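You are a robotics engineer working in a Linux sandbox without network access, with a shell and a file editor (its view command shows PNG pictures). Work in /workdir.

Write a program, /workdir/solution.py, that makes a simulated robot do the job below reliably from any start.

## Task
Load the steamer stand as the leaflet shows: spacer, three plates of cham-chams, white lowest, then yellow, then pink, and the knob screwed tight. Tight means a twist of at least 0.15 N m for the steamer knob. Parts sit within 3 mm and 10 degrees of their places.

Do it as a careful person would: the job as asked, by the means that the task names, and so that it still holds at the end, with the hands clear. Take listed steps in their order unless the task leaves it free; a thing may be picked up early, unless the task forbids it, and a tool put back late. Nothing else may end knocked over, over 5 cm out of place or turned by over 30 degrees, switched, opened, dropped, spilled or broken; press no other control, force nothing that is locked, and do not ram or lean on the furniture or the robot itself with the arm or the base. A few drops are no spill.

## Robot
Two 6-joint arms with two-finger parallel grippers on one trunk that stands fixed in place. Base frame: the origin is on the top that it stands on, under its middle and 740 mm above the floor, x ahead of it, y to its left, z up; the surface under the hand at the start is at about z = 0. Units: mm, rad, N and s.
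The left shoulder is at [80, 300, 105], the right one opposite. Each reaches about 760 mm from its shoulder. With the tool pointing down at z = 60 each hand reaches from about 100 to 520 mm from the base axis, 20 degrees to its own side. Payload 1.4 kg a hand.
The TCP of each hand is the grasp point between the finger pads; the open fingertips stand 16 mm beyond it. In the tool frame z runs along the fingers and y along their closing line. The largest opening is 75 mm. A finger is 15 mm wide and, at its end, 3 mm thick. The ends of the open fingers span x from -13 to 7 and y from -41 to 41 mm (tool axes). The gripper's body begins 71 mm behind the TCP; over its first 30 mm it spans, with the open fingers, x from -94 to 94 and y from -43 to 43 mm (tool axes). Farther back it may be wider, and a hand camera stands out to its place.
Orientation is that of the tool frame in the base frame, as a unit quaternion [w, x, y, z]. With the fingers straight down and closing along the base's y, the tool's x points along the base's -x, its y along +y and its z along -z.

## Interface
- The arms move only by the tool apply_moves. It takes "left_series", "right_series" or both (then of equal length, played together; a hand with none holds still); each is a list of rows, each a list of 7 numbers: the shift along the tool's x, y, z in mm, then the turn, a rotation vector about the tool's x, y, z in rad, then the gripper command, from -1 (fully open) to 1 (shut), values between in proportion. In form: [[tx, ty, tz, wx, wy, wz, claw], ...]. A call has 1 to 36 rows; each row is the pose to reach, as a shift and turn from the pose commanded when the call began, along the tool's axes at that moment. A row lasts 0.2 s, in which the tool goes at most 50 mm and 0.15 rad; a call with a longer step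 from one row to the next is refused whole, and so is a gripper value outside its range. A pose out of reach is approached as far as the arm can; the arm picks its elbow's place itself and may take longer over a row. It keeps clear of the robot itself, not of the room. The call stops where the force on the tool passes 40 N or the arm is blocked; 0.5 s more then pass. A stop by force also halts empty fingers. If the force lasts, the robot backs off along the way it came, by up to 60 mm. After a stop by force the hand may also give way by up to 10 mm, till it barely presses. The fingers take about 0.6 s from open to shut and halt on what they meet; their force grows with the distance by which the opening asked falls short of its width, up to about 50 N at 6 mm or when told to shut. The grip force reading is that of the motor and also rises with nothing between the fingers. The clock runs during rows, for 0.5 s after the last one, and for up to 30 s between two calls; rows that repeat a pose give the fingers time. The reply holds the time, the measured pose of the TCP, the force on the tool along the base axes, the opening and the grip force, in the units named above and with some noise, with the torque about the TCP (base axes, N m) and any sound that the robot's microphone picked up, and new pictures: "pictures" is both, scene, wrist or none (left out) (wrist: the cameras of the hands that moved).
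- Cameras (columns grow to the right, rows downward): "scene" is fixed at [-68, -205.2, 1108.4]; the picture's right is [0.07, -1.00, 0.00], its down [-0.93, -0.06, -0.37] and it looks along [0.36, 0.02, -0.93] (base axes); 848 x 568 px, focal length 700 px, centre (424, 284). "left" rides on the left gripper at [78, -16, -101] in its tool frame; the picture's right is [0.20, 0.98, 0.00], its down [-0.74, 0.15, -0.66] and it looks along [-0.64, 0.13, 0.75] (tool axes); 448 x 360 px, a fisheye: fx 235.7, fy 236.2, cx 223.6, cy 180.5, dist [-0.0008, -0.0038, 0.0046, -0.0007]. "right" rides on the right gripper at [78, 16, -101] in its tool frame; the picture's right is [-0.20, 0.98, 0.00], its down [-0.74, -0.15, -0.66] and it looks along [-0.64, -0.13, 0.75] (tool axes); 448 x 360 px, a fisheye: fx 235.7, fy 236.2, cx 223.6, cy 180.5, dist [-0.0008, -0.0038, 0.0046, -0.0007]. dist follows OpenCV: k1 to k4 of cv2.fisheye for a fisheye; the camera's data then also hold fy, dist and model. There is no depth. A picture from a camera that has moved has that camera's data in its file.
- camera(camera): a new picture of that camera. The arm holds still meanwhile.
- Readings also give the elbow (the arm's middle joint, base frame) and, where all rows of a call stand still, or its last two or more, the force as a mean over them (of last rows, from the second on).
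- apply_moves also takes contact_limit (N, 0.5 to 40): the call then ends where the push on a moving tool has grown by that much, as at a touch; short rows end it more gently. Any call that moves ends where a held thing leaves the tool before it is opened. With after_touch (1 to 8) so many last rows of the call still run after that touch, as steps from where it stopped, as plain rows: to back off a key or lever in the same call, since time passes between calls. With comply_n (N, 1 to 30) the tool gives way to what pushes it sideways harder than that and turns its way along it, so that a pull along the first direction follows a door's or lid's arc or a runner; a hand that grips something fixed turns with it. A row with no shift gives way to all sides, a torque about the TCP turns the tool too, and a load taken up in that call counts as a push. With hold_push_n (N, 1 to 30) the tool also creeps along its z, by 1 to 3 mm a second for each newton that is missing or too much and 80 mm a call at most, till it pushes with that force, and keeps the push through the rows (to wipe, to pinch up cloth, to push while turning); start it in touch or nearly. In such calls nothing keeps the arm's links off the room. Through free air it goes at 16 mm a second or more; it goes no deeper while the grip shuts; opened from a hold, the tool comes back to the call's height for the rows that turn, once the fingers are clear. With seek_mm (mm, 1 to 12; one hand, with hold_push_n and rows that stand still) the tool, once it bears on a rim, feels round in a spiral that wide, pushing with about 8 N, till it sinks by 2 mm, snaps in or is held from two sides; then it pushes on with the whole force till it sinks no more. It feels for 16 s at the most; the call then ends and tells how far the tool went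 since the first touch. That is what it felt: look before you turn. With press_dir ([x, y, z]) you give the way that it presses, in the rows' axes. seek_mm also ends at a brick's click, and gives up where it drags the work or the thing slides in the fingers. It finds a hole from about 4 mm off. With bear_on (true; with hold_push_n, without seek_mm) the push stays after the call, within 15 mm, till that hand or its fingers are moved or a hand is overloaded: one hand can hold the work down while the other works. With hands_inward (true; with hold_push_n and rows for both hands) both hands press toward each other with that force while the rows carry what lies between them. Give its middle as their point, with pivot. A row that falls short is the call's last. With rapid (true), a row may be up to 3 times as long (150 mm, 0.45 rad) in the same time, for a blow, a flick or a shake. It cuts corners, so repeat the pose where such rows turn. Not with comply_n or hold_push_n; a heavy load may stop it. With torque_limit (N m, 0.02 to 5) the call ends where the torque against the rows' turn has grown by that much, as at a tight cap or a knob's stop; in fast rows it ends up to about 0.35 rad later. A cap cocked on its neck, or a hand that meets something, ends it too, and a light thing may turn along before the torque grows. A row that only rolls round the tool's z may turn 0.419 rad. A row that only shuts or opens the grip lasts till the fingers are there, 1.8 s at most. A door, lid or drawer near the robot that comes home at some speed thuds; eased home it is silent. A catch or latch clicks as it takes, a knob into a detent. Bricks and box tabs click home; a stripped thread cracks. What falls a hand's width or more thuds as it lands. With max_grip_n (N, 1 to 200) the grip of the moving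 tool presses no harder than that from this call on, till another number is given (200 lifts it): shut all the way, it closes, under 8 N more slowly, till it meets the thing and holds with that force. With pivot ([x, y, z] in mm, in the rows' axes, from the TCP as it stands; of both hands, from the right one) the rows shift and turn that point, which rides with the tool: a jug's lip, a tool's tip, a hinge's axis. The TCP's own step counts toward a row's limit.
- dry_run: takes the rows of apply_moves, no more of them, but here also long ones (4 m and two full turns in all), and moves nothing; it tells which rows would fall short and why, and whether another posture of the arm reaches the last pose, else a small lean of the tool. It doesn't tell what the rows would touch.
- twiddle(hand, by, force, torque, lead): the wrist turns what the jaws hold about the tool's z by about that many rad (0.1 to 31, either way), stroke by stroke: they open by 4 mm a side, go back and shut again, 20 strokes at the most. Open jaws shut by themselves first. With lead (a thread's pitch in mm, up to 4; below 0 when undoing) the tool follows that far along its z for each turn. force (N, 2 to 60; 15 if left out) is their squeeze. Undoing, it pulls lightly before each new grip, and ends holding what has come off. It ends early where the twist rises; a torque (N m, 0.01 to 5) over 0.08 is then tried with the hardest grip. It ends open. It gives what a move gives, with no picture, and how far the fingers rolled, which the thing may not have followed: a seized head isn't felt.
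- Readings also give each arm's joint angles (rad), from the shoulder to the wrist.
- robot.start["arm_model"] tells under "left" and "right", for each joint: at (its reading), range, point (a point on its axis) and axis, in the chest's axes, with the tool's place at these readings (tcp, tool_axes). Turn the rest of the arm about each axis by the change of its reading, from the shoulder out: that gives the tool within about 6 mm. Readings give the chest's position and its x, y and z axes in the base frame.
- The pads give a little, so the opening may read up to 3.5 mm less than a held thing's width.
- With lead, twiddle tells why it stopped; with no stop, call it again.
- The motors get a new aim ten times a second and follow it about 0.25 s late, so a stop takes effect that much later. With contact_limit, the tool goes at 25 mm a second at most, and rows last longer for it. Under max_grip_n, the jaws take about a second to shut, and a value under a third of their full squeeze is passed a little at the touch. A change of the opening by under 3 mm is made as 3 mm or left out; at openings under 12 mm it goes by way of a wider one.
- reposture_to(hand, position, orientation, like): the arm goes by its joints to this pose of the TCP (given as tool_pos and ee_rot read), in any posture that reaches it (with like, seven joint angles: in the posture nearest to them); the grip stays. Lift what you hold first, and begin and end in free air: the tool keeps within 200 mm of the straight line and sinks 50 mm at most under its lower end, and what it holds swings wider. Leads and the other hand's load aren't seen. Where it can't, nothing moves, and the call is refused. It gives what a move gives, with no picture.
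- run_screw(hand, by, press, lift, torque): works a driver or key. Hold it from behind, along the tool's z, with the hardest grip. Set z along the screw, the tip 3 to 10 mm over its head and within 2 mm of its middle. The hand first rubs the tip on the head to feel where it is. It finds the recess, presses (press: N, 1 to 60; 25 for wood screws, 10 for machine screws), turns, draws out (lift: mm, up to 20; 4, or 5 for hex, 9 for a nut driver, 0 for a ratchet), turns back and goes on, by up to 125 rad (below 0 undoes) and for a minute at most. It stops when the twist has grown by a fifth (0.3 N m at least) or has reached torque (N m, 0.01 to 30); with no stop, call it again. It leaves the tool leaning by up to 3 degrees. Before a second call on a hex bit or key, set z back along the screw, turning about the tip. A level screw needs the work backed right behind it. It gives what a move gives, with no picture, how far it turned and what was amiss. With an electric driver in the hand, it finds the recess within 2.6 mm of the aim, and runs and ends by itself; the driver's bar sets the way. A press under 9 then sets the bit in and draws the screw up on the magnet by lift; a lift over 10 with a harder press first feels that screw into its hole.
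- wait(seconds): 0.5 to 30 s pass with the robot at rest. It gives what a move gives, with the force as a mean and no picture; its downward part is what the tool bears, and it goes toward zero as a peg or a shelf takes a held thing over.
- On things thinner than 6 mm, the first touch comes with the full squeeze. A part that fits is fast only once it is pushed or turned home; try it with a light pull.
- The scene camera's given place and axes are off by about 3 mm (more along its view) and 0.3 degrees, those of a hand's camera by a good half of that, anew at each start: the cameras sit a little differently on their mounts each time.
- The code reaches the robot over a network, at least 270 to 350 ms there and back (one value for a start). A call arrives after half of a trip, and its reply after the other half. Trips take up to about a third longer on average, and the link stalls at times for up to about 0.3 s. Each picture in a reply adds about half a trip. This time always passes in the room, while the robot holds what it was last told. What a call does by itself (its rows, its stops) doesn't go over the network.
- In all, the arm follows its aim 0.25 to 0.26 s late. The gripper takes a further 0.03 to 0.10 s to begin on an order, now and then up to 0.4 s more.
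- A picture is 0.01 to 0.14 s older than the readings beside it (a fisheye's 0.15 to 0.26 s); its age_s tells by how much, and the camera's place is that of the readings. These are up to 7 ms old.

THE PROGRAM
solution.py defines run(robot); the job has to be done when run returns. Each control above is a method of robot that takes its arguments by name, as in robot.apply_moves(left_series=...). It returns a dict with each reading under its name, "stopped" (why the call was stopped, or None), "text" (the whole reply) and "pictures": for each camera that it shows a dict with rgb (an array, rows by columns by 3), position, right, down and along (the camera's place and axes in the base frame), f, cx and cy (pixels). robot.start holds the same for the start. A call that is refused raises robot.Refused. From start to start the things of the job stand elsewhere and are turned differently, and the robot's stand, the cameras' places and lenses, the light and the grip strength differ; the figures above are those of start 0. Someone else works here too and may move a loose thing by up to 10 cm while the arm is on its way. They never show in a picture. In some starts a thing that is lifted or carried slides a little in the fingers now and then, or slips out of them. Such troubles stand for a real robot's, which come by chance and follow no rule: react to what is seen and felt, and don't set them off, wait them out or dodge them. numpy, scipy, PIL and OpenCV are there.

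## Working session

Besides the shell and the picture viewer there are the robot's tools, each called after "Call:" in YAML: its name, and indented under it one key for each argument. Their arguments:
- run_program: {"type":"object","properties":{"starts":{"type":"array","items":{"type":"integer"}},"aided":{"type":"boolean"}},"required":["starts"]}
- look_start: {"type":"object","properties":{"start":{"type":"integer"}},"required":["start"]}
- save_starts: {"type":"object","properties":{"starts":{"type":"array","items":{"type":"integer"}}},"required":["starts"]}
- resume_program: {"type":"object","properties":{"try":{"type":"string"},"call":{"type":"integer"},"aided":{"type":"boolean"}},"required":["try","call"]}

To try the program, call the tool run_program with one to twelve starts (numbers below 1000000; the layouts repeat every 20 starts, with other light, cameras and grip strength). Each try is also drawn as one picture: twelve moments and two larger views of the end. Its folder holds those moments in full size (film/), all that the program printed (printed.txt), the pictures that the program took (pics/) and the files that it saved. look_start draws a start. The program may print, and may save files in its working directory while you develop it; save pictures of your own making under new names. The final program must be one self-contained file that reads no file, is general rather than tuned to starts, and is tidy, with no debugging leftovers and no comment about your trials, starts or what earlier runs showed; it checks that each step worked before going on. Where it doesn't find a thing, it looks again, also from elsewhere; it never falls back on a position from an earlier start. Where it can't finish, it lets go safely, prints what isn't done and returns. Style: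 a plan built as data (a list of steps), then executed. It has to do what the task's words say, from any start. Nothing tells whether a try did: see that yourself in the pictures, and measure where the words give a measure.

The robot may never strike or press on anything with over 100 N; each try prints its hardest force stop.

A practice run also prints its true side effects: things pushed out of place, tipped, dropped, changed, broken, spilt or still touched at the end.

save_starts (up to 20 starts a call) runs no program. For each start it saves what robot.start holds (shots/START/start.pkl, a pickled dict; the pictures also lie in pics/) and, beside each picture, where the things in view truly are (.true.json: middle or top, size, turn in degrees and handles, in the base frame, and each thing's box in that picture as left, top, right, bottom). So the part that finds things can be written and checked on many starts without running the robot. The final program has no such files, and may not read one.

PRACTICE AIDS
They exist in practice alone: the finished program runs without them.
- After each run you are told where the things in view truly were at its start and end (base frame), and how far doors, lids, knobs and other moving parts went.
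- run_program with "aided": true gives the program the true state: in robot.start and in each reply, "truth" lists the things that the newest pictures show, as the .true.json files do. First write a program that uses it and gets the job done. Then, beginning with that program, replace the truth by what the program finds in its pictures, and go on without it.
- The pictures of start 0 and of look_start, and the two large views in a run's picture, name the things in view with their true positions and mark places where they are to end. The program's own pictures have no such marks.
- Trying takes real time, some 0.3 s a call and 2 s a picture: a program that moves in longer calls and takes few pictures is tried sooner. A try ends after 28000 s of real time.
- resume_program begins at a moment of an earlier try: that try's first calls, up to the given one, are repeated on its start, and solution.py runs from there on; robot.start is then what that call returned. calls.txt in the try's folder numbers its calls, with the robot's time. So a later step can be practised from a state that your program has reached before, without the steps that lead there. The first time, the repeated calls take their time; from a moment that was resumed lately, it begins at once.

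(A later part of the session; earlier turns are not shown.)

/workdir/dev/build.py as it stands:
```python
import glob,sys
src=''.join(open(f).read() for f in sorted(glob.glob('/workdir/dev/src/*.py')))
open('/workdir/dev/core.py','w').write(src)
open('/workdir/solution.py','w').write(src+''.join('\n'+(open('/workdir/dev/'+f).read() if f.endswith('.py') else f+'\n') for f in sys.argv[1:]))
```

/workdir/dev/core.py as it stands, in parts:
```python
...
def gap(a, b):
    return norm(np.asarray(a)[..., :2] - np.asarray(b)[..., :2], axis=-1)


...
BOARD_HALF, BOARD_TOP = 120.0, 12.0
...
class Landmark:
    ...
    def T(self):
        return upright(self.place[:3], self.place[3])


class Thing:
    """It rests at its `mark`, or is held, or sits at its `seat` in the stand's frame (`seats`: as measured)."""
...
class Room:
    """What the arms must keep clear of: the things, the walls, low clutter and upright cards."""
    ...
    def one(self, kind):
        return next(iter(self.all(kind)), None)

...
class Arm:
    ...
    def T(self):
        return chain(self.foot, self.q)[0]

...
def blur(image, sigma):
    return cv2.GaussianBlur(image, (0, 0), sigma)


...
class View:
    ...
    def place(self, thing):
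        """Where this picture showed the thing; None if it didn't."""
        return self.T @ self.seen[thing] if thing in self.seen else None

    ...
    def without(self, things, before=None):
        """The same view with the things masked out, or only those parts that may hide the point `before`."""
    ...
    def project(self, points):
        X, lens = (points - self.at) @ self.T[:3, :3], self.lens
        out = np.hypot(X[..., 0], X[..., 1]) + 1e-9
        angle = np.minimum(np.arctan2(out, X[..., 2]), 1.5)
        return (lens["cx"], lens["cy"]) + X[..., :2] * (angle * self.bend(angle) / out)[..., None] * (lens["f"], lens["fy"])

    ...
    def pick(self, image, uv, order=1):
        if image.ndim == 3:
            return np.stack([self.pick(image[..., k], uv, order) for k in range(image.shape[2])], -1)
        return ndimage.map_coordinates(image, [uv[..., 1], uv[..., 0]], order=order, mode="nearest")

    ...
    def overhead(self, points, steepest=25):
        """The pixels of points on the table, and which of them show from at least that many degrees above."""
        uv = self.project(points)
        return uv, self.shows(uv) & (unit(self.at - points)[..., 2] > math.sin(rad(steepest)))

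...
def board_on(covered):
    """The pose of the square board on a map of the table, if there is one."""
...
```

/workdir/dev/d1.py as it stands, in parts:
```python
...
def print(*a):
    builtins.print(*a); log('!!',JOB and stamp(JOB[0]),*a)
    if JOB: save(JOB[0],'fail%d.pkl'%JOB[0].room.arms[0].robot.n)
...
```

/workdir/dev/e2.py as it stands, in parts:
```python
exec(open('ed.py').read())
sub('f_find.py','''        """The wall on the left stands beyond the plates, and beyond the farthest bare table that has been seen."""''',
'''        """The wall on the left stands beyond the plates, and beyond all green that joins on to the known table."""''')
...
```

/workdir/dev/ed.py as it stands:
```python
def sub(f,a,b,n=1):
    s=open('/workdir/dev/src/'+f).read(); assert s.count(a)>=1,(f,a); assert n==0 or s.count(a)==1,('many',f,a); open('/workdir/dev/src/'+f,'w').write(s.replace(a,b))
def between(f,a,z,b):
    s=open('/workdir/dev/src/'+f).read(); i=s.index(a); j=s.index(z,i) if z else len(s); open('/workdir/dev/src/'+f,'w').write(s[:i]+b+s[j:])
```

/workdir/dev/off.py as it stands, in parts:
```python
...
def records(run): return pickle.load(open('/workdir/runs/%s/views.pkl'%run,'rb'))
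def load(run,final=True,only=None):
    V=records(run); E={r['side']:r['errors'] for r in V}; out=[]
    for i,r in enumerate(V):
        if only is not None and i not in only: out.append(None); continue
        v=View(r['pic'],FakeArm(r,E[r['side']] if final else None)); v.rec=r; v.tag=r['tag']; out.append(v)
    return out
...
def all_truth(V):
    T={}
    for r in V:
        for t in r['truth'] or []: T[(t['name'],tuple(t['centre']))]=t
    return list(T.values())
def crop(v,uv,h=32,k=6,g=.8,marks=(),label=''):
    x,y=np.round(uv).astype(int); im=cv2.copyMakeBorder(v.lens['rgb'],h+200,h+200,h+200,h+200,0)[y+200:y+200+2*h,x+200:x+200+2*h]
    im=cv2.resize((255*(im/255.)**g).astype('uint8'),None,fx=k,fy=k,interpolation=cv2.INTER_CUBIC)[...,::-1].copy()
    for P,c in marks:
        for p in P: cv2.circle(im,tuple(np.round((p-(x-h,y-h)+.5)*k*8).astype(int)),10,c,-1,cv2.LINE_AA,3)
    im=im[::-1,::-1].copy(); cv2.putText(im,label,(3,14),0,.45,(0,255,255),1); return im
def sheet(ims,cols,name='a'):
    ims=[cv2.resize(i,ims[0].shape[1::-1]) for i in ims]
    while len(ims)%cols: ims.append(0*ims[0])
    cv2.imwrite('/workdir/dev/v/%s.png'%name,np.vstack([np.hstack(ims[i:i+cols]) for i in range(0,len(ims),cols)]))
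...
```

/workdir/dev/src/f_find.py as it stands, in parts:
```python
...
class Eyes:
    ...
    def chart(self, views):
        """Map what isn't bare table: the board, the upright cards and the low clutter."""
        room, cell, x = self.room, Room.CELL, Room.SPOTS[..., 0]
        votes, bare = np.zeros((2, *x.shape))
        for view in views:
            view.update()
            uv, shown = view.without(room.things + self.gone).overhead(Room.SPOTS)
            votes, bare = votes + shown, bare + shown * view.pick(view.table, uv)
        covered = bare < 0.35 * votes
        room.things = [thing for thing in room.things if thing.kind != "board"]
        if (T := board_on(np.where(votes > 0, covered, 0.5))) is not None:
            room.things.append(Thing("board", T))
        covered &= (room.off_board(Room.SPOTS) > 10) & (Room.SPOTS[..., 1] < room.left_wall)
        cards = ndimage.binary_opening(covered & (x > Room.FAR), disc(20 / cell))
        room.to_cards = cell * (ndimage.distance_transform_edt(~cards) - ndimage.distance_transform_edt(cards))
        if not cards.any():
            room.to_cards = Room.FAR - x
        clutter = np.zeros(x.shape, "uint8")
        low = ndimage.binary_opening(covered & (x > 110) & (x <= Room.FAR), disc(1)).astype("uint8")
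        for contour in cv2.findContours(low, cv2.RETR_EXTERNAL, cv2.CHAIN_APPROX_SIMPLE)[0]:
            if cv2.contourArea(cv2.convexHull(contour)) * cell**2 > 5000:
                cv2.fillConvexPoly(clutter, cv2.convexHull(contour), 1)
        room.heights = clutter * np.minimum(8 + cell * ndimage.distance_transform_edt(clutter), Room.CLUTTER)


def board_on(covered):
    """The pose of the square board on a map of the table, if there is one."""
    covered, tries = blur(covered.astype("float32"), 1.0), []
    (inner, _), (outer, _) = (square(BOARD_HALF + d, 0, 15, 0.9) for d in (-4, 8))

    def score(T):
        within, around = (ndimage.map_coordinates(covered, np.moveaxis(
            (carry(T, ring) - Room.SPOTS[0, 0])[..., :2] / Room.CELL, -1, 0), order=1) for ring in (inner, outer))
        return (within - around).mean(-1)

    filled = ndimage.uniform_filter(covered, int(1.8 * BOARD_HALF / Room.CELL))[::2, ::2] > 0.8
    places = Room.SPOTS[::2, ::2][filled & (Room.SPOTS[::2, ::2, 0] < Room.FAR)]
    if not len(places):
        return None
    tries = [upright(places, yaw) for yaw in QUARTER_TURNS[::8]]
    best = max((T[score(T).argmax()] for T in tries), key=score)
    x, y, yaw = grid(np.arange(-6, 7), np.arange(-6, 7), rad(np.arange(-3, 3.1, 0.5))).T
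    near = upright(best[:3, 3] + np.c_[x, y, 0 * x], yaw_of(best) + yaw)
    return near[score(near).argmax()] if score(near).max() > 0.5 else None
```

Call:
run_program:
  starts: [3,4,5,8,9,11]
  aided: true

```text
start 3: the program ran to its end; ended at 413 s after 156 calls; force stops 0; side effects: none; picture: runs/054_start3/film.png
truly, at the start (base frame, mm): steamer stand middle [406.0, 89.0, 84.0], turned -91.0 degrees; spacer sleeve middle [348.0, -40.0, 12.0], turned 124.0 degrees; steamer plate middle [330.0, 280.0, 20.0], turned -86.0 degrees; white cham-cham middle [269.0, -16.0, 10.0], turned -64.0 degrees; white cham-cham middle [194.0, -185.0, 10.0], turned -60.0 degrees; white cham-cham middle [429.0, -77.0, 22.0], turned 52.0 degrees; white cham-cham middle [407.0, -331.0, 12.0], turned -87.0 degrees; steamer plate middle [356.0, 497.0, 20.0], turned 50.0 degrees; yellow cham-cham middle [503.0, -77.0, 10.0], turned -32.0 degrees; yellow cham-cham middle [283.0, -217.0, 22.0], turned 93.0 degrees; steamer plate middle [613.0, 262.0, 20.0], turned 103.0 degrees; pink cham-cham middle [359.0, -138.0, 22.0], turned 85.0 degrees; pink cham-cham middle [347.0, -200.0, 22.0], turned 153.0 degrees; pink cham-cham middle [497.0, -172.0, 17.0], turned 6.0 degrees; pink cham-cham middle [345.0, -276.0, 22.0], turned 156.0 degrees; steamer knob middle [247.0, 158.0, 16.0], turned 22.0 degrees
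truly, at the end (base frame, mm): steamer stand middle [406.0, 89.0, 84.0], turned -91.0 degrees; spacer sleeve middle [385.0, 25.0, 10.0], turned -108.0 degrees; steamer plate middle [330.0, 280.0, 20.0], turned -86.0 degrees; white cham-cham middle [269.0, -16.0, 10.0], turned -64.0 degrees; white cham-cham middle [194.0, -185.0, 10.0], turned -60.0 degrees; white cham-cham middle [429.0, -77.0, 22.0], turned 52.0 degrees; white cham-cham middle [407.0, -331.0, 12.0], turned -87.0 degrees; steamer plate middle [356.0, 497.0, 20.0], turned 50.0 degrees; yellow cham-cham middle [503.0, -77.0, 10.0], turned -32.0 degrees; yellow cham-cham middle [283.0, -217.0, 22.0], turned 93.0 degrees; yellow cham-cham middle [193.0, -28.0, 10.0], turned 177.0 degrees; yellow cham-cham middle [151.0, -97.0, 10.0], turned 55.0 degrees; steamer plate middle [613.0, 262.0, 20.0], turned 103.0 degrees; pink cham-cham middle [359.0, -138.0, 22.0], turned 85.0 degrees; pink cham-cham middle [347.0, -200.0, 22.0], turned 153.0 degrees; pink cham-cham middle [497.0, -172.0, 17.0], turned 6.0 degrees
spacer h 45 at [338. -52.   0.] -> ([339.0, -53.0, 12.0], -165.0, 0) v 33
spacer h 25 at [338. -52.   0.] -> ([385.0, 25.0, 10.0], -108.0, 90) v 41
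knob h 10 at [260. 156.   0.] -> [] v 47

start 4: the program ran to its end; ended at 314 s after 108 calls; force stops 0; side effects: none; picture: runs/054_start4/film.png
truly, at the start (base frame, mm): steamer stand middle [387.0, -105.0, 84.0], turned -88.0 degrees; spacer sleeve middle [247.0, -133.0, 12.0], turned -148.0 degrees; steamer plate middle [238.0, 97.0, 20.0], turned -163.0 degrees; white cham-cham middle [286.0, -73.0, 10.0], turned -71.0 degrees; white cham-cham middle [344.0, -514.0, 10.0], turned 26.0 degrees; white cham-cham middle [190.0, -378.0, 10.0], turned 94.0 degrees; white cham-cham middle [228.0, -275.0, 14.0], turned 143.0 degrees; steamer plate middle [368.0, 337.0, 20.0], turned -101.0 degrees; yellow cham-cham middle [207.0, -448.0, 10.0], turned -164.0 degrees; yellow cham-cham middle [346.0, -437.0, 22.0], turned 4.0 degrees; yellow cham-cham middle [473.0, -530.0, 10.0], turned -141.0 degrees; yellow cham-cham middle [494.0, -160.0, 10.0], turned -108.0 degrees; steamer plate middle [606.0, 69.0, 20.0], turned 115.0 degrees; pink cham-cham middle [447.0, -223.0, 10.0], turned -18.0 degrees; pink cham-cham middle [303.0, -245.0, 12.0], turned -141.0 degrees; pink cham-cham middle [374.0, -352.0, 22.0], turned 11.0 degrees
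truly, at the end (base frame, mm): steamer stand middle [387.0, -105.0, 84.0], turned -88.0 degrees; spacer sleeve middle [230.0, -141.0, 10.0], turned 156.0 degrees; steamer plate middle [238.0, 97.0, 20.0], turned -163.0 degrees; white cham-cham middle [286.0, -73.0, 10.0], turned -71.0 degrees; white cham-cham middle [344.0, -514.0, 10.0], turned 26.0 degrees; white cham-cham middle [190.0, -378.0, 10.0], turned 94.0 degrees; white cham-cham middle [228.0, -275.0, 14.0], turned 143.0 degrees; steamer plate middle [368.0, 337.0, 20.0], turned -101.0 degrees; yellow cham-cham middle [207.0, -448.0, 10.0], turned -164.0 degrees; yellow cham-cham middle [346.0, -437.0, 22.0], turned 4.0 degrees; yellow cham-cham middle [473.0, -530.0, 10.0], turned -141.0 degrees; yellow cham-cham middle [494.0, -160.0, 10.0], turned -108.0 degrees; steamer plate middle [606.0, 69.0, 20.0], turned 115.0 degrees; pink cham-cham middle [447.0, -223.0, 10.0], turned -18.0 degrees; pink cham-cham middle [303.0, -245.0, 12.0], turned -141.0 degrees; pink cham-cham middle [374.0, -352.0, 22.0], turned 11.0 degrees
spacer h 45 at [ 234. -130.    0.] -> ([230.0, -141.0, 10.0], 156.0, 90) v 27
knob h 45 at [ 130. -130.    0.] -> [] v 33

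start 5: the program ran to its end; ended at 385 s after 163 calls; force stops 0; side effects: none; picture: runs/054_start5/film.png
truly, at the start (base frame, mm): steamer stand middle [359.0, 69.0, 84.0], turned -86.0 degrees; spacer sleeve middle [338.0, 192.0, 12.0], turned -127.0 degrees; steamer plate middle [229.0, 271.0, 20.0], turned -91.0 degrees; white cham-cham middle [406.0, -46.0, 10.0], turned 8.0 degrees; white cham-cham middle [171.0, 13.0, 10.0], turned 32.0 degrees; white cham-cham middle [300.0, -134.0, 22.0], turned -139.0 degrees; white cham-cham middle [510.0, -155.0, 10.0], turned 104.0 degrees; steamer plate middle [471.0, 510.0, 20.0], turned 52.0 degrees; yellow cham-cham middle [406.0, -145.0, 22.0], turned -19.0 degrees; yellow cham-cham middle [495.0, -241.0, 10.0], turned 93.0 degrees; yellow cham-cham middle [496.0, 38.0, 10.0], turned -105.0 degrees; yellow cham-cham middle [502.0, -89.0, 12.0], turned -12.0 degrees; steamer plate middle [453.0, 276.0, 20.0], turned -89.0 degrees; pink cham-cham middle [310.0, -44.0, 10.0], turned 39.0 degrees; pink cham-cham middle [220.0, -236.0, 10.0], turned 62.0 degrees; pink cham-cham middle [195.0, -105.0, 10.0], turned -90.0 degrees
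truly, at the end (base frame, mm): steamer stand middle [359.0, 69.0, 84.0], turned -86.0 degrees; spacer sleeve middle [135.0, 214.0, 10.0], turned -120.0 degrees; steamer plate middle [229.0, 271.0, 20.0], turned -91.0 degrees; white cham-cham middle [406.0, -46.0, 10.0], turned 8.0 degrees; white cham-cham middle [171.0, 13.0, 10.0], turned 32.0 degrees; white cham-cham middle [300.0, -134.0, 22.0], turned -139.0 degrees; white cham-cham middle [510.0, -155.0, 10.0], turned 104.0 degrees; steamer plate middle [471.0, 510.0, 20.0], turned 52.0 degrees; yellow cham-cham middle [406.0, -145.0, 22.0], turned -19.0 degrees; yellow cham-cham middle [495.0, -241.0, 10.0], turned 93.0 degrees; yellow cham-cham middle [496.0, 38.0, 10.0], turned -105.0 degrees; yellow cham-cham middle [502.0, -89.0, 12.0], turned -12.0 degrees; steamer plate middle [453.0, 276.0, 20.0], turned -89.0 degrees; pink cham-cham middle [310.0, -44.0, 10.0], turned 39.0 degrees; pink cham-cham middle [220.0, -236.0, 10.0], turned 62.0 degrees; pink cham-cham middle [195.0, -105.0, 10.0], turned -90.0 degrees
spacer h 80 at [234. 156.   0.] -> ([234.0, 157.0, 12.0], -136.0, 0) v 29
the hand cannot get down to the spacer
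spacer h 45 at [234. 156.   0.] -> ([135.0, 214.0, 10.0], -120.0, 90) v 38
knob h 25 at [338. 208.   0.] -> [] v 40

start 8: the program ran to its end; ended at 442 s after 159 calls; force stops 0; side effects: none; picture: runs/054_start8/film.png
truly, at the start (base frame, mm): steamer stand middle [359.0, 75.0, 84.0], turned -81.0 degrees; spacer sleeve middle [191.0, 132.0, 12.0], turned -96.0 degrees; steamer plate middle [239.0, 287.0, 20.0], turned 33.0 degrees; white cham-cham middle [482.0, 99.0, 10.0], turned 113.0 degrees; white cham-cham middle [385.0, -119.0, 22.0], turned -66.0 degrees; white cham-cham middle [331.0, -50.0, 12.0], turned -175.0 degrees; steamer plate middle [407.0, 499.0, 20.0], turned 3.0 degrees; yellow cham-cham middle [142.0, 1.0, 10.0], turned -24.0 degrees; yellow cham-cham middle [234.0, -148.0, 22.0], turned -21.0 degrees; yellow cham-cham middle [302.0, -294.0, 22.0], turned 178.0 degrees; yellow cham-cham middle [385.0, -44.0, 10.0], turned 86.0 degrees; steamer plate middle [610.0, 232.0, 20.0], turned -90.0 degrees; pink cham-cham middle [247.0, -343.0, 10.0], turned 5.0 degrees; pink cham-cham middle [459.0, -319.0, 10.0], turned 54.0 degrees; pink cham-cham middle [423.0, 244.0, 10.0], turned 61.0 degrees; pink cham-cham middle [243.0, 70.0, 10.0], turned 82.0 degrees
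truly, at the end (base frame, mm): steamer stand middle [359.0, 75.0, 84.0], turned -81.0 degrees; spacer sleeve middle [105.0, 57.0, 12.0], turned 145.0 degrees; steamer plate middle [239.0, 287.0, 20.0], turned 33.0 degrees; white cham-cham middle [482.0, 99.0, 10.0], turned 113.0 degrees; white cham-cham middle [385.0, -119.0, 22.0], turned -66.0 degrees; white cham-cham middle [331.0, -50.0, 12.0], turned -175.0 degrees; white cham-cham middle [172.0, -246.0, 10.0], turned 157.0 degrees; steamer plate middle [407.0, 499.0, 20.0], turned 3.0 degrees; yellow cham-cham middle [142.0, 1.0, 10.0], turned -24.0 degrees; yellow cham-cham middle [234.0, -148.0, 22.0], turned -21.0 degrees; yellow cham-cham middle [302.0, -294.0, 22.0], turned 178.0 degrees; yellow cham-cham middle [385.0, -44.0, 10.0], turned 86.0 degrees; steamer plate middle [610.0, 232.0, 20.0], turned -90.0 degrees; pink cham-cham middle [247.0, -343.0, 10.0], turned 5.0 degrees; pink cham-cham middle [459.0, -319.0, 10.0], turned 54.0 degrees; pink cham-cham middle [423.0, 244.0, 10.0], turned 61.0 degrees
the hand cannot get down to the spacer
spacer h 80 at [182. 130.   0.] -> ([105.0, 57.0, 12.0], 145.0, 180) v 38
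knob h 45 at [182.  78.   0.] -> [] v 44

start 9: the program ran to its end; ended at 823 s after 258 calls; force stops 0; side effects: none; picture: runs/054_start9/film.png
truly, at the start (base frame, mm): steamer stand middle [354.0, 199.0, 84.0], turned -96.0 degrees; spacer sleeve middle [233.0, 229.0, 12.0], turned -114.0 degrees; steamer plate middle [299.0, 373.0, 20.0], turned -87.0 degrees; white cham-cham middle [462.0, -10.0, 22.0], turned -104.0 degrees; white cham-cham middle [223.0, 4.0, 10.0], turned -158.0 degrees; white cham-cham middle [498.0, 161.0, 10.0], turned -42.0 degrees; white cham-cham middle [312.0, -92.0, 22.0], turned -88.0 degrees; steamer plate middle [471.0, 589.0, 20.0], turned -15.0 degrees; yellow cham-cham middle [462.0, 80.0, 10.0], turned 141.0 degrees; yellow cham-cham middle [254.0, -110.0, 22.0], turned 174.0 degrees; yellow cham-cham middle [236.0, 91.0, 10.0], turned 19.0 degrees; yellow cham-cham middle [345.0, 87.0, 10.0], turned 31.0 degrees; steamer plate middle [528.0, 316.0, 20.0], turned 176.0 degrees; pink cham-cham middle [247.0, -241.0, 10.0], turned -18.0 degrees; pink cham-cham middle [486.0, -158.0, 12.0], turned 108.0 degrees; pink cham-cham middle [201.0, 160.0, 10.0], turned -90.0 degrees
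truly, at the end (base frame, mm): steamer stand middle [354.0, 199.0, 84.0], turned -96.0 degrees; spacer sleeve middle [233.0, 229.0, 12.0], turned -114.0 degrees; steamer plate middle [299.0, 373.0, 20.0], turned -87.0 degrees; white cham-cham middle [462.0, -10.0, 22.0], turned -104.0 degrees; white cham-cham middle [223.0, 4.0, 10.0], turned -158.0 degrees; white cham-cham middle [498.0, 161.0, 10.0], turned -42.0 degrees; white cham-cham middle [312.0, -92.0, 22.0], turned -88.0 degrees; steamer plate middle [471.0, 589.0, 20.0], turned -15.0 degrees; yellow cham-cham middle [462.0, 80.0, 10.0], turned 141.0 degrees; yellow cham-cham middle [254.0, -110.0, 22.0], turned 174.0 degrees; yellow cham-cham middle [236.0, 91.0, 10.0], turned 19.0 degrees; yellow cham-cham middle [345.0, 87.0, 10.0], turned 31.0 degrees; steamer plate middle [528.0, 316.0, 20.0], turned 176.0 degrees; pink cham-cham middle [247.0, -241.0, 10.0], turned -18.0 degrees; pink cham-cham middle [486.0, -158.0, 12.0], turned 108.0 degrees; pink cham-cham middle [201.0, 160.0, 10.0], turned -90.0 degrees
1',stamp(job)); save(job,'state1.pkl'); rng=np.random.default_rng(int(abs(job.stand.at[0]*100)))
    ~~~~~~~~~~^^
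  File "solution.py", line 2250, in survey
    self.find_small_things()
    ~~~~~~~~~~~~~~~~~~~~~~^^
  File "solution.py", line 1685, in find_small_things
    self.search()
    ~~~~~~~~~~~^^
  File "solution.py", line 1701, in search
    self.require_all()
    ~~~~~~~~~~~~~~~~^^
  File "solution.py", line 1717, in require_all
    raise Stuck("cannot find the " + ", ".join(str(Thing(kind, None, colour)) for kind, colour in missing))
<run_path>.Stuck: cannot find the white cham-cham

start 11: the program ran to its end; ended at 293 s after 111 calls; force stops 0; side effects: none; picture: runs/054_start11/film.png
truly, at the start (base frame, mm): steamer stand middle [378.0, 86.0, 84.0], turned -87.0 degrees; spacer sleeve middle [200.0, -17.0, 12.0], turned -117.0 degrees; steamer plate middle [273.0, 293.0, 20.0], turned -87.0 degrees; white cham-cham middle [221.0, -232.0, 10.0], turned 37.0 degrees; white cham-cham middle [267.0, 68.0, 10.0], turned 139.0 degrees; white cham-cham middle [514.0, 123.0, 10.0], turned 98.0 degrees; white cham-cham middle [473.0, -297.0, 22.0], turned -53.0 degrees; steamer plate middle [518.0, 485.0, 20.0], turned 9.0 degrees; yellow cham-cham middle [462.0, -209.0, 22.0], turned -132.0 degrees; yellow cham-cham middle [321.0, -24.0, 10.0], turned -118.0 degrees; yellow cham-cham middle [186.0, 96.0, 10.0], turned 54.0 degrees; yellow cham-cham middle [141.0, -12.0, 10.0], turned 140.0 degrees; steamer plate middle [528.0, 250.0, 20.0], turned -87.0 degrees; pink cham-cham middle [387.0, -328.0, 10.0], turned 168.0 degrees; pink cham-cham middle [502.0, 49.0, 10.0], turned 146.0 degrees; pink cham-cham middle [443.0, -51.0, 16.0], turned -64.0 degrees
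truly, at the end (base frame, mm): steamer stand middle [378.0, 86.0, 84.0], turned -87.0 degrees; spacer sleeve middle [203.0, 31.0, 12.0], turned 98.0 degrees; steamer plate middle [273.0, 293.0, 20.0], turned -87.0 degrees; white cham-cham middle [221.0, -232.0, 10.0], turned 37.0 degrees; white cham-cham middle [267.0, 68.0, 10.0], turned 139.0 degrees; white cham-cham middle [514.0, 123.0, 10.0], turned 98.0 degrees; white cham-cham middle [473.0, -297.0, 22.0], turned -53.0 degrees; steamer plate middle [518.0, 485.0, 20.0], turned 9.0 degrees; yellow cham-cham middle [462.0, -209.0, 22.0], turned -132.0 degrees; yellow cham-cham middle [321.0, -24.0, 10.0], turned -118.0 degrees; yellow cham-cham middle [186.0, 96.0, 10.0], turned 54.0 degrees; yellow cham-cham middle [141.0, -12.0, 10.0], turned 140.0 degrees; steamer plate middle [528.0, 250.0, 20.0], turned -87.0 degrees; pink cham-cham middle [387.0, -328.0, 10.0], turned 168.0 degrees; pink cham-cham middle [502.0, 49.0, 10.0], turned 146.0 degrees; pink cham-cham middle [443.0, -51.0, 16.0], turned -64.0 degrees
spacer h 45 at [208. -26.   0.] -> ([203.0, 31.0, 12.0], 98.0, 180) v 27
knob h 45 at [234. 156.   0.] -> [] v 33
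```

```bash
cd /workdir/dev; cut -c1-160 ../runs/054_start9/log.txt | head -40; cat > t123.py <<'E'
exec(open('off.py').read())
V=load('054_start9'); r=V[-1].rec; AT=all_truth([v.rec for v in V])
print(len(V),[(k,c,T[:2,3].round()) for k,c,T,s in r['things'] if k=='sweet'])
print([(t['name'][:3],t['centre'],t['yaw'],t.get('tilt')) for t in AT if 'white' in t['name']])
print([v.tag for v in V])
E
python3 t123.py
```

```text
102 [('sweet', 'white', array([498., 162.])), ('sweet', 'yellow', array([237.,  91.])), ('sweet', 'pink', array([202., 161.])), ('sweet', 'white', array([223.,   6.])), ('sweet', 'yellow', array([463.,  82.])), ('sweet', 'pink', array([ 248., -239.])), ('sweet', 'white', array([472., -23.])), ('sweet', 'yellow', array([346.,  88.])), ('sweet', 'pink', array([ 313., -187.])), ('sweet', 'pink', array([ 487., -157.])), ('sweet', 'yellow', array([ 252., -105.]))]
[('whi', [462.0, -10.0, 22.0], -104.0, 0), ('whi', [223.0, 4.0, 10.0], -158.0, 0), ('whi', [498.0, 161.0, 10.0], -42.0, 0), ('whi', [312.0, -92.0, 22.0], -88.0, 0)]
['find_discs/calibrate', 'find_discs/calibrate', 'find_discs/calibrate', 'find_discs/calibrate', 'follow_hunch/find_discs', 'follow_hunch/find_discs', 'find_discs/calibrate', 'find_discs/calibrate', 'find_discs/calibrate', 'find_discs/calibrate', 'find_discs/calibrate', 'find_discs/calibrate', 'find_discs/calibrate', 'calibrate/survey', 'calibrate/survey', 'calibrate/survey', 'calibrate/survey', 'calibrate/survey', 'calibrate/survey', 'calibrate/survey', 'find_small_things/survey', 'find_small_things/survey', 'find_small_things/survey', 'find_small_things/survey', 'find_small_things/survey', 'find_small_things/survey', 'find_small_things/survey', 'find_small_things/survey', 'find_small_things/survey', 'search/find_small_things', 'search/find_small_things',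 'search/find_small_things', 'search/find_small_things', 'search/find_small_things', 'search/find_small_things', 'search/find_small_things', 'search/find_small_things', 'search/find_small_things', 'search/find_small_things', 'follow_hunch/search', 'search/find_small_things', 'search/find_small_things', 'follow_hunch/search', 'search/find_small_things', 'search/find_small_things', 'search/find_small_things', 'search/find_small_things', 'search/find_small_things', 'search/find_small_things', 'search/find_small_things', 'search/find_small_things', 'search/find_small_things', 'follow_hunch/search', 'search/find_small_things', 'search/find_small_things', 'search/find_small_things', 'search/find_small_things', 'follow_hunch/search', 'follow_hunch/search', 'search/find_small_things', 'search/find_small_things', 'search/find_small_things', 'search/find_small_things', 'search/find_small_things', 'search/find_small_things', 'search/find_small_things', 'search/find_small_things', 'search/find_small_things', 'search/find_small_things', 'search/find_small_things', 'search/find_small_things', 'search/find_small_things', 'search/find_small_things', 'search/find_small_things', 'search/find_small_things', 'search/find_small_things', 'search/find_small_things', 'search/find_small_things', 'search/find_small_things', 'follow_hunch/search', 'search/find_small_things', 'search/find_small_things', 'search/find_small_things', 'search/find_small_things', 'search/find_small_things', 'search/find_small_things', 'search/find_small_things', 'search/find_small_things', 'search/find_small_things', 'search/find_small_things', 'search/find_small_things', 'search/find_small_things', 'search/find_small_things', 'search/find_small_things', 'search/find_small_things', 'search/find_small_things', 'search/find_small_things',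 'search/find_small_things', 'search/find_small_things', 'search/find_small_things', 'search/find_small_things', 'search/find_small_things']
```

```bash
cd /workdir/dev; cat > t123.py <<'E'
exec(open('off.py').read())
V=load('054_start9'); r=V[29].rec
print([(k,T[:2,3].round()) for k,c,T,s in r['things'] if k!='sweet'])
room=Room(); room.things=[Thing(k,T,c) for k,c,T,s in r['things'] if k!='board']; room.left_wall=700
votes,bare=np.zeros((2,*Room.SPOTS.shape[:2]))
for view in V[:29]:
    uv,shown=view.without(room.things).overhead(Room.SPOTS); votes,bare=votes+shown,bare+shown*view.pick(view.table,uv)
covered=bare<0.35*votes; M=np.where(votes>0,covered,.5); print(board_on(M))
a=cv2.resize((255*np.hstack([M[::-1,::-1][:,100:380],np.where(votes>0,1-bare/(votes+1e-6),.5)[::-1,::-1][:,100:380]])).astype('uint8'),None,fx=2.4,fy=2.4)
b=np.hstack([cv2.resize(V[k].lens['rgb'][...,::-1],(336,270)) for k in (20,22,24,26)])
cv2.imwrite('v/a.png',np.vstack([np.dstack([a]*3),b]))
E
python3 t123.py
```

```text
[('plate', array([300., 372.])), ('stand', array([354., 198.])), ('plate', array([471., 588.])), ('plate', array([528., 315.])), ('knob', array([149., 286.])), ('spacer', array([233., 229.])), ('board', array([ 23., 873.]))]
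[[  1.     0.07   0.   365.  ]
 [ -0.07   1.     0.   -51.  ]
 [  0.     0.     1.     0.  ]
 [  0.     0.     0.     1.  ]]
```

View /workdir/dev/v/a.png

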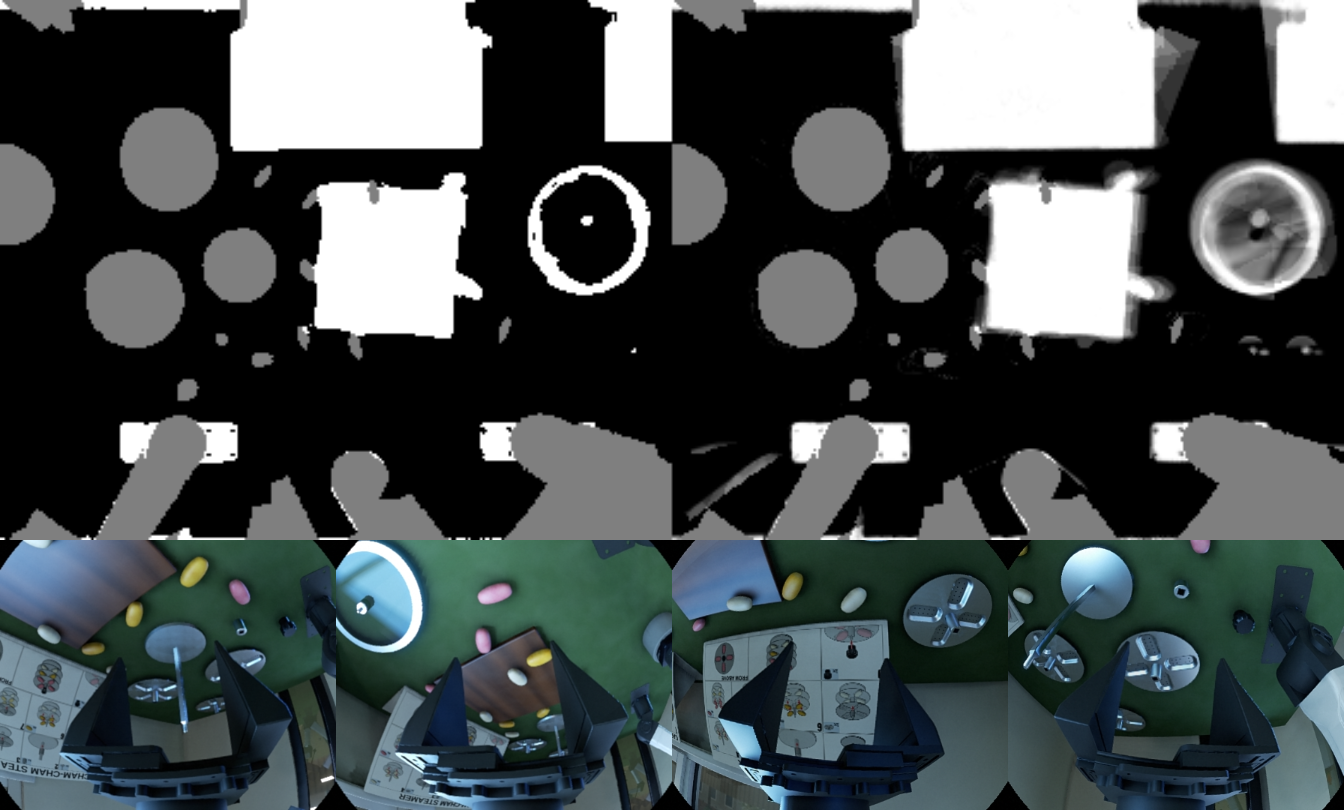

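```bash
cd /workdir/dev; python3 - <<'E'
exec(open('ed.py').read())
sub('f_find.py','''        if (T := board_on(np.where(votes > 0, covered, 0.5))) is not None:''','''        near = (gap(Room.SPOTS, room.one("stand").at) < 550) & (x > BOARD_HALF) & (x < Room.FAR)
        if (T := board_on(np.where(votes > 0, covered, 0.5), near & (Room.SPOTS[..., 1] < room.left_wall))) is not None:''')
sub('f_find.py','''def board_on(covered):
    """The pose of the square board on a map of the table, if there is one."""
    covered, tries = blur(covered.astype("float32"), 1.0), []''','''def board_on(covered, possible):
    """The pose of the square board on a map of the table, if there is one with its middle at a possible place."""
    covered = blur(covered.astype("float32"), 1.0)''')
sub('f_find.py','''order=1) for ring in (inner, outer))''','''order=1, mode="nearest")
            for ring in (inner, outer))''')
sub('f_find.py','''    filled = ndimage.uniform_filter(covered, int(1.8 * BOARD_HALF / Room.CELL))[::2, ::2] > 0.8
    places = Room.SPOTS[::2, ::2][filled & (Room.SPOTS[::2, ::2, 0] < Room.FAR)]''','''    filled = ndimage.uniform_filter(covered, int(1.8 * BOARD_HALF / Room.CELL)) > 0.8
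    places = Room.SPOTS[::2, ::2][(filled & possible)[::2, ::2]]''')
E
python3 build.py; cat > t124.py <<'E'
exec(open('off.py').read())
ims=[]
for s in (3,4,5,8,11):
    run='054_start%d'%s; R=records(run); K=[i for i,r in enumerate(R) if r['tag'].startswith('drop')]; V=load(run,only=K); row=[]
    sp=[i for i in K if 'spacer' in R[i]['tag']][-4:]
    for i in sp:
        t=[t for t in R[i]['truth'] if 'sleeve' in t['name']]
        row.append(crop(V[i],V[i].project(np.array(t[0]['centre'],float)),30,3,label='%d:%d t%d'%(s,i,t[0]['tilt'])) if t else np.zeros((180,180,3),'uint8'))
    i=K[-1]; row.append(cv2.resize(V[i].lens['rgb'][::-1,::-1,::-1],(448,360))[90:360,60:390].copy()); ims+=row
sheet(ims,5); a=cv2.imread('v/a.png'); cv2.imwrite('v/a.png',cv2.resize(a,None,fx=1.2,fy=1.2))
E
python3 t124.py
```

```text
(no output)
```

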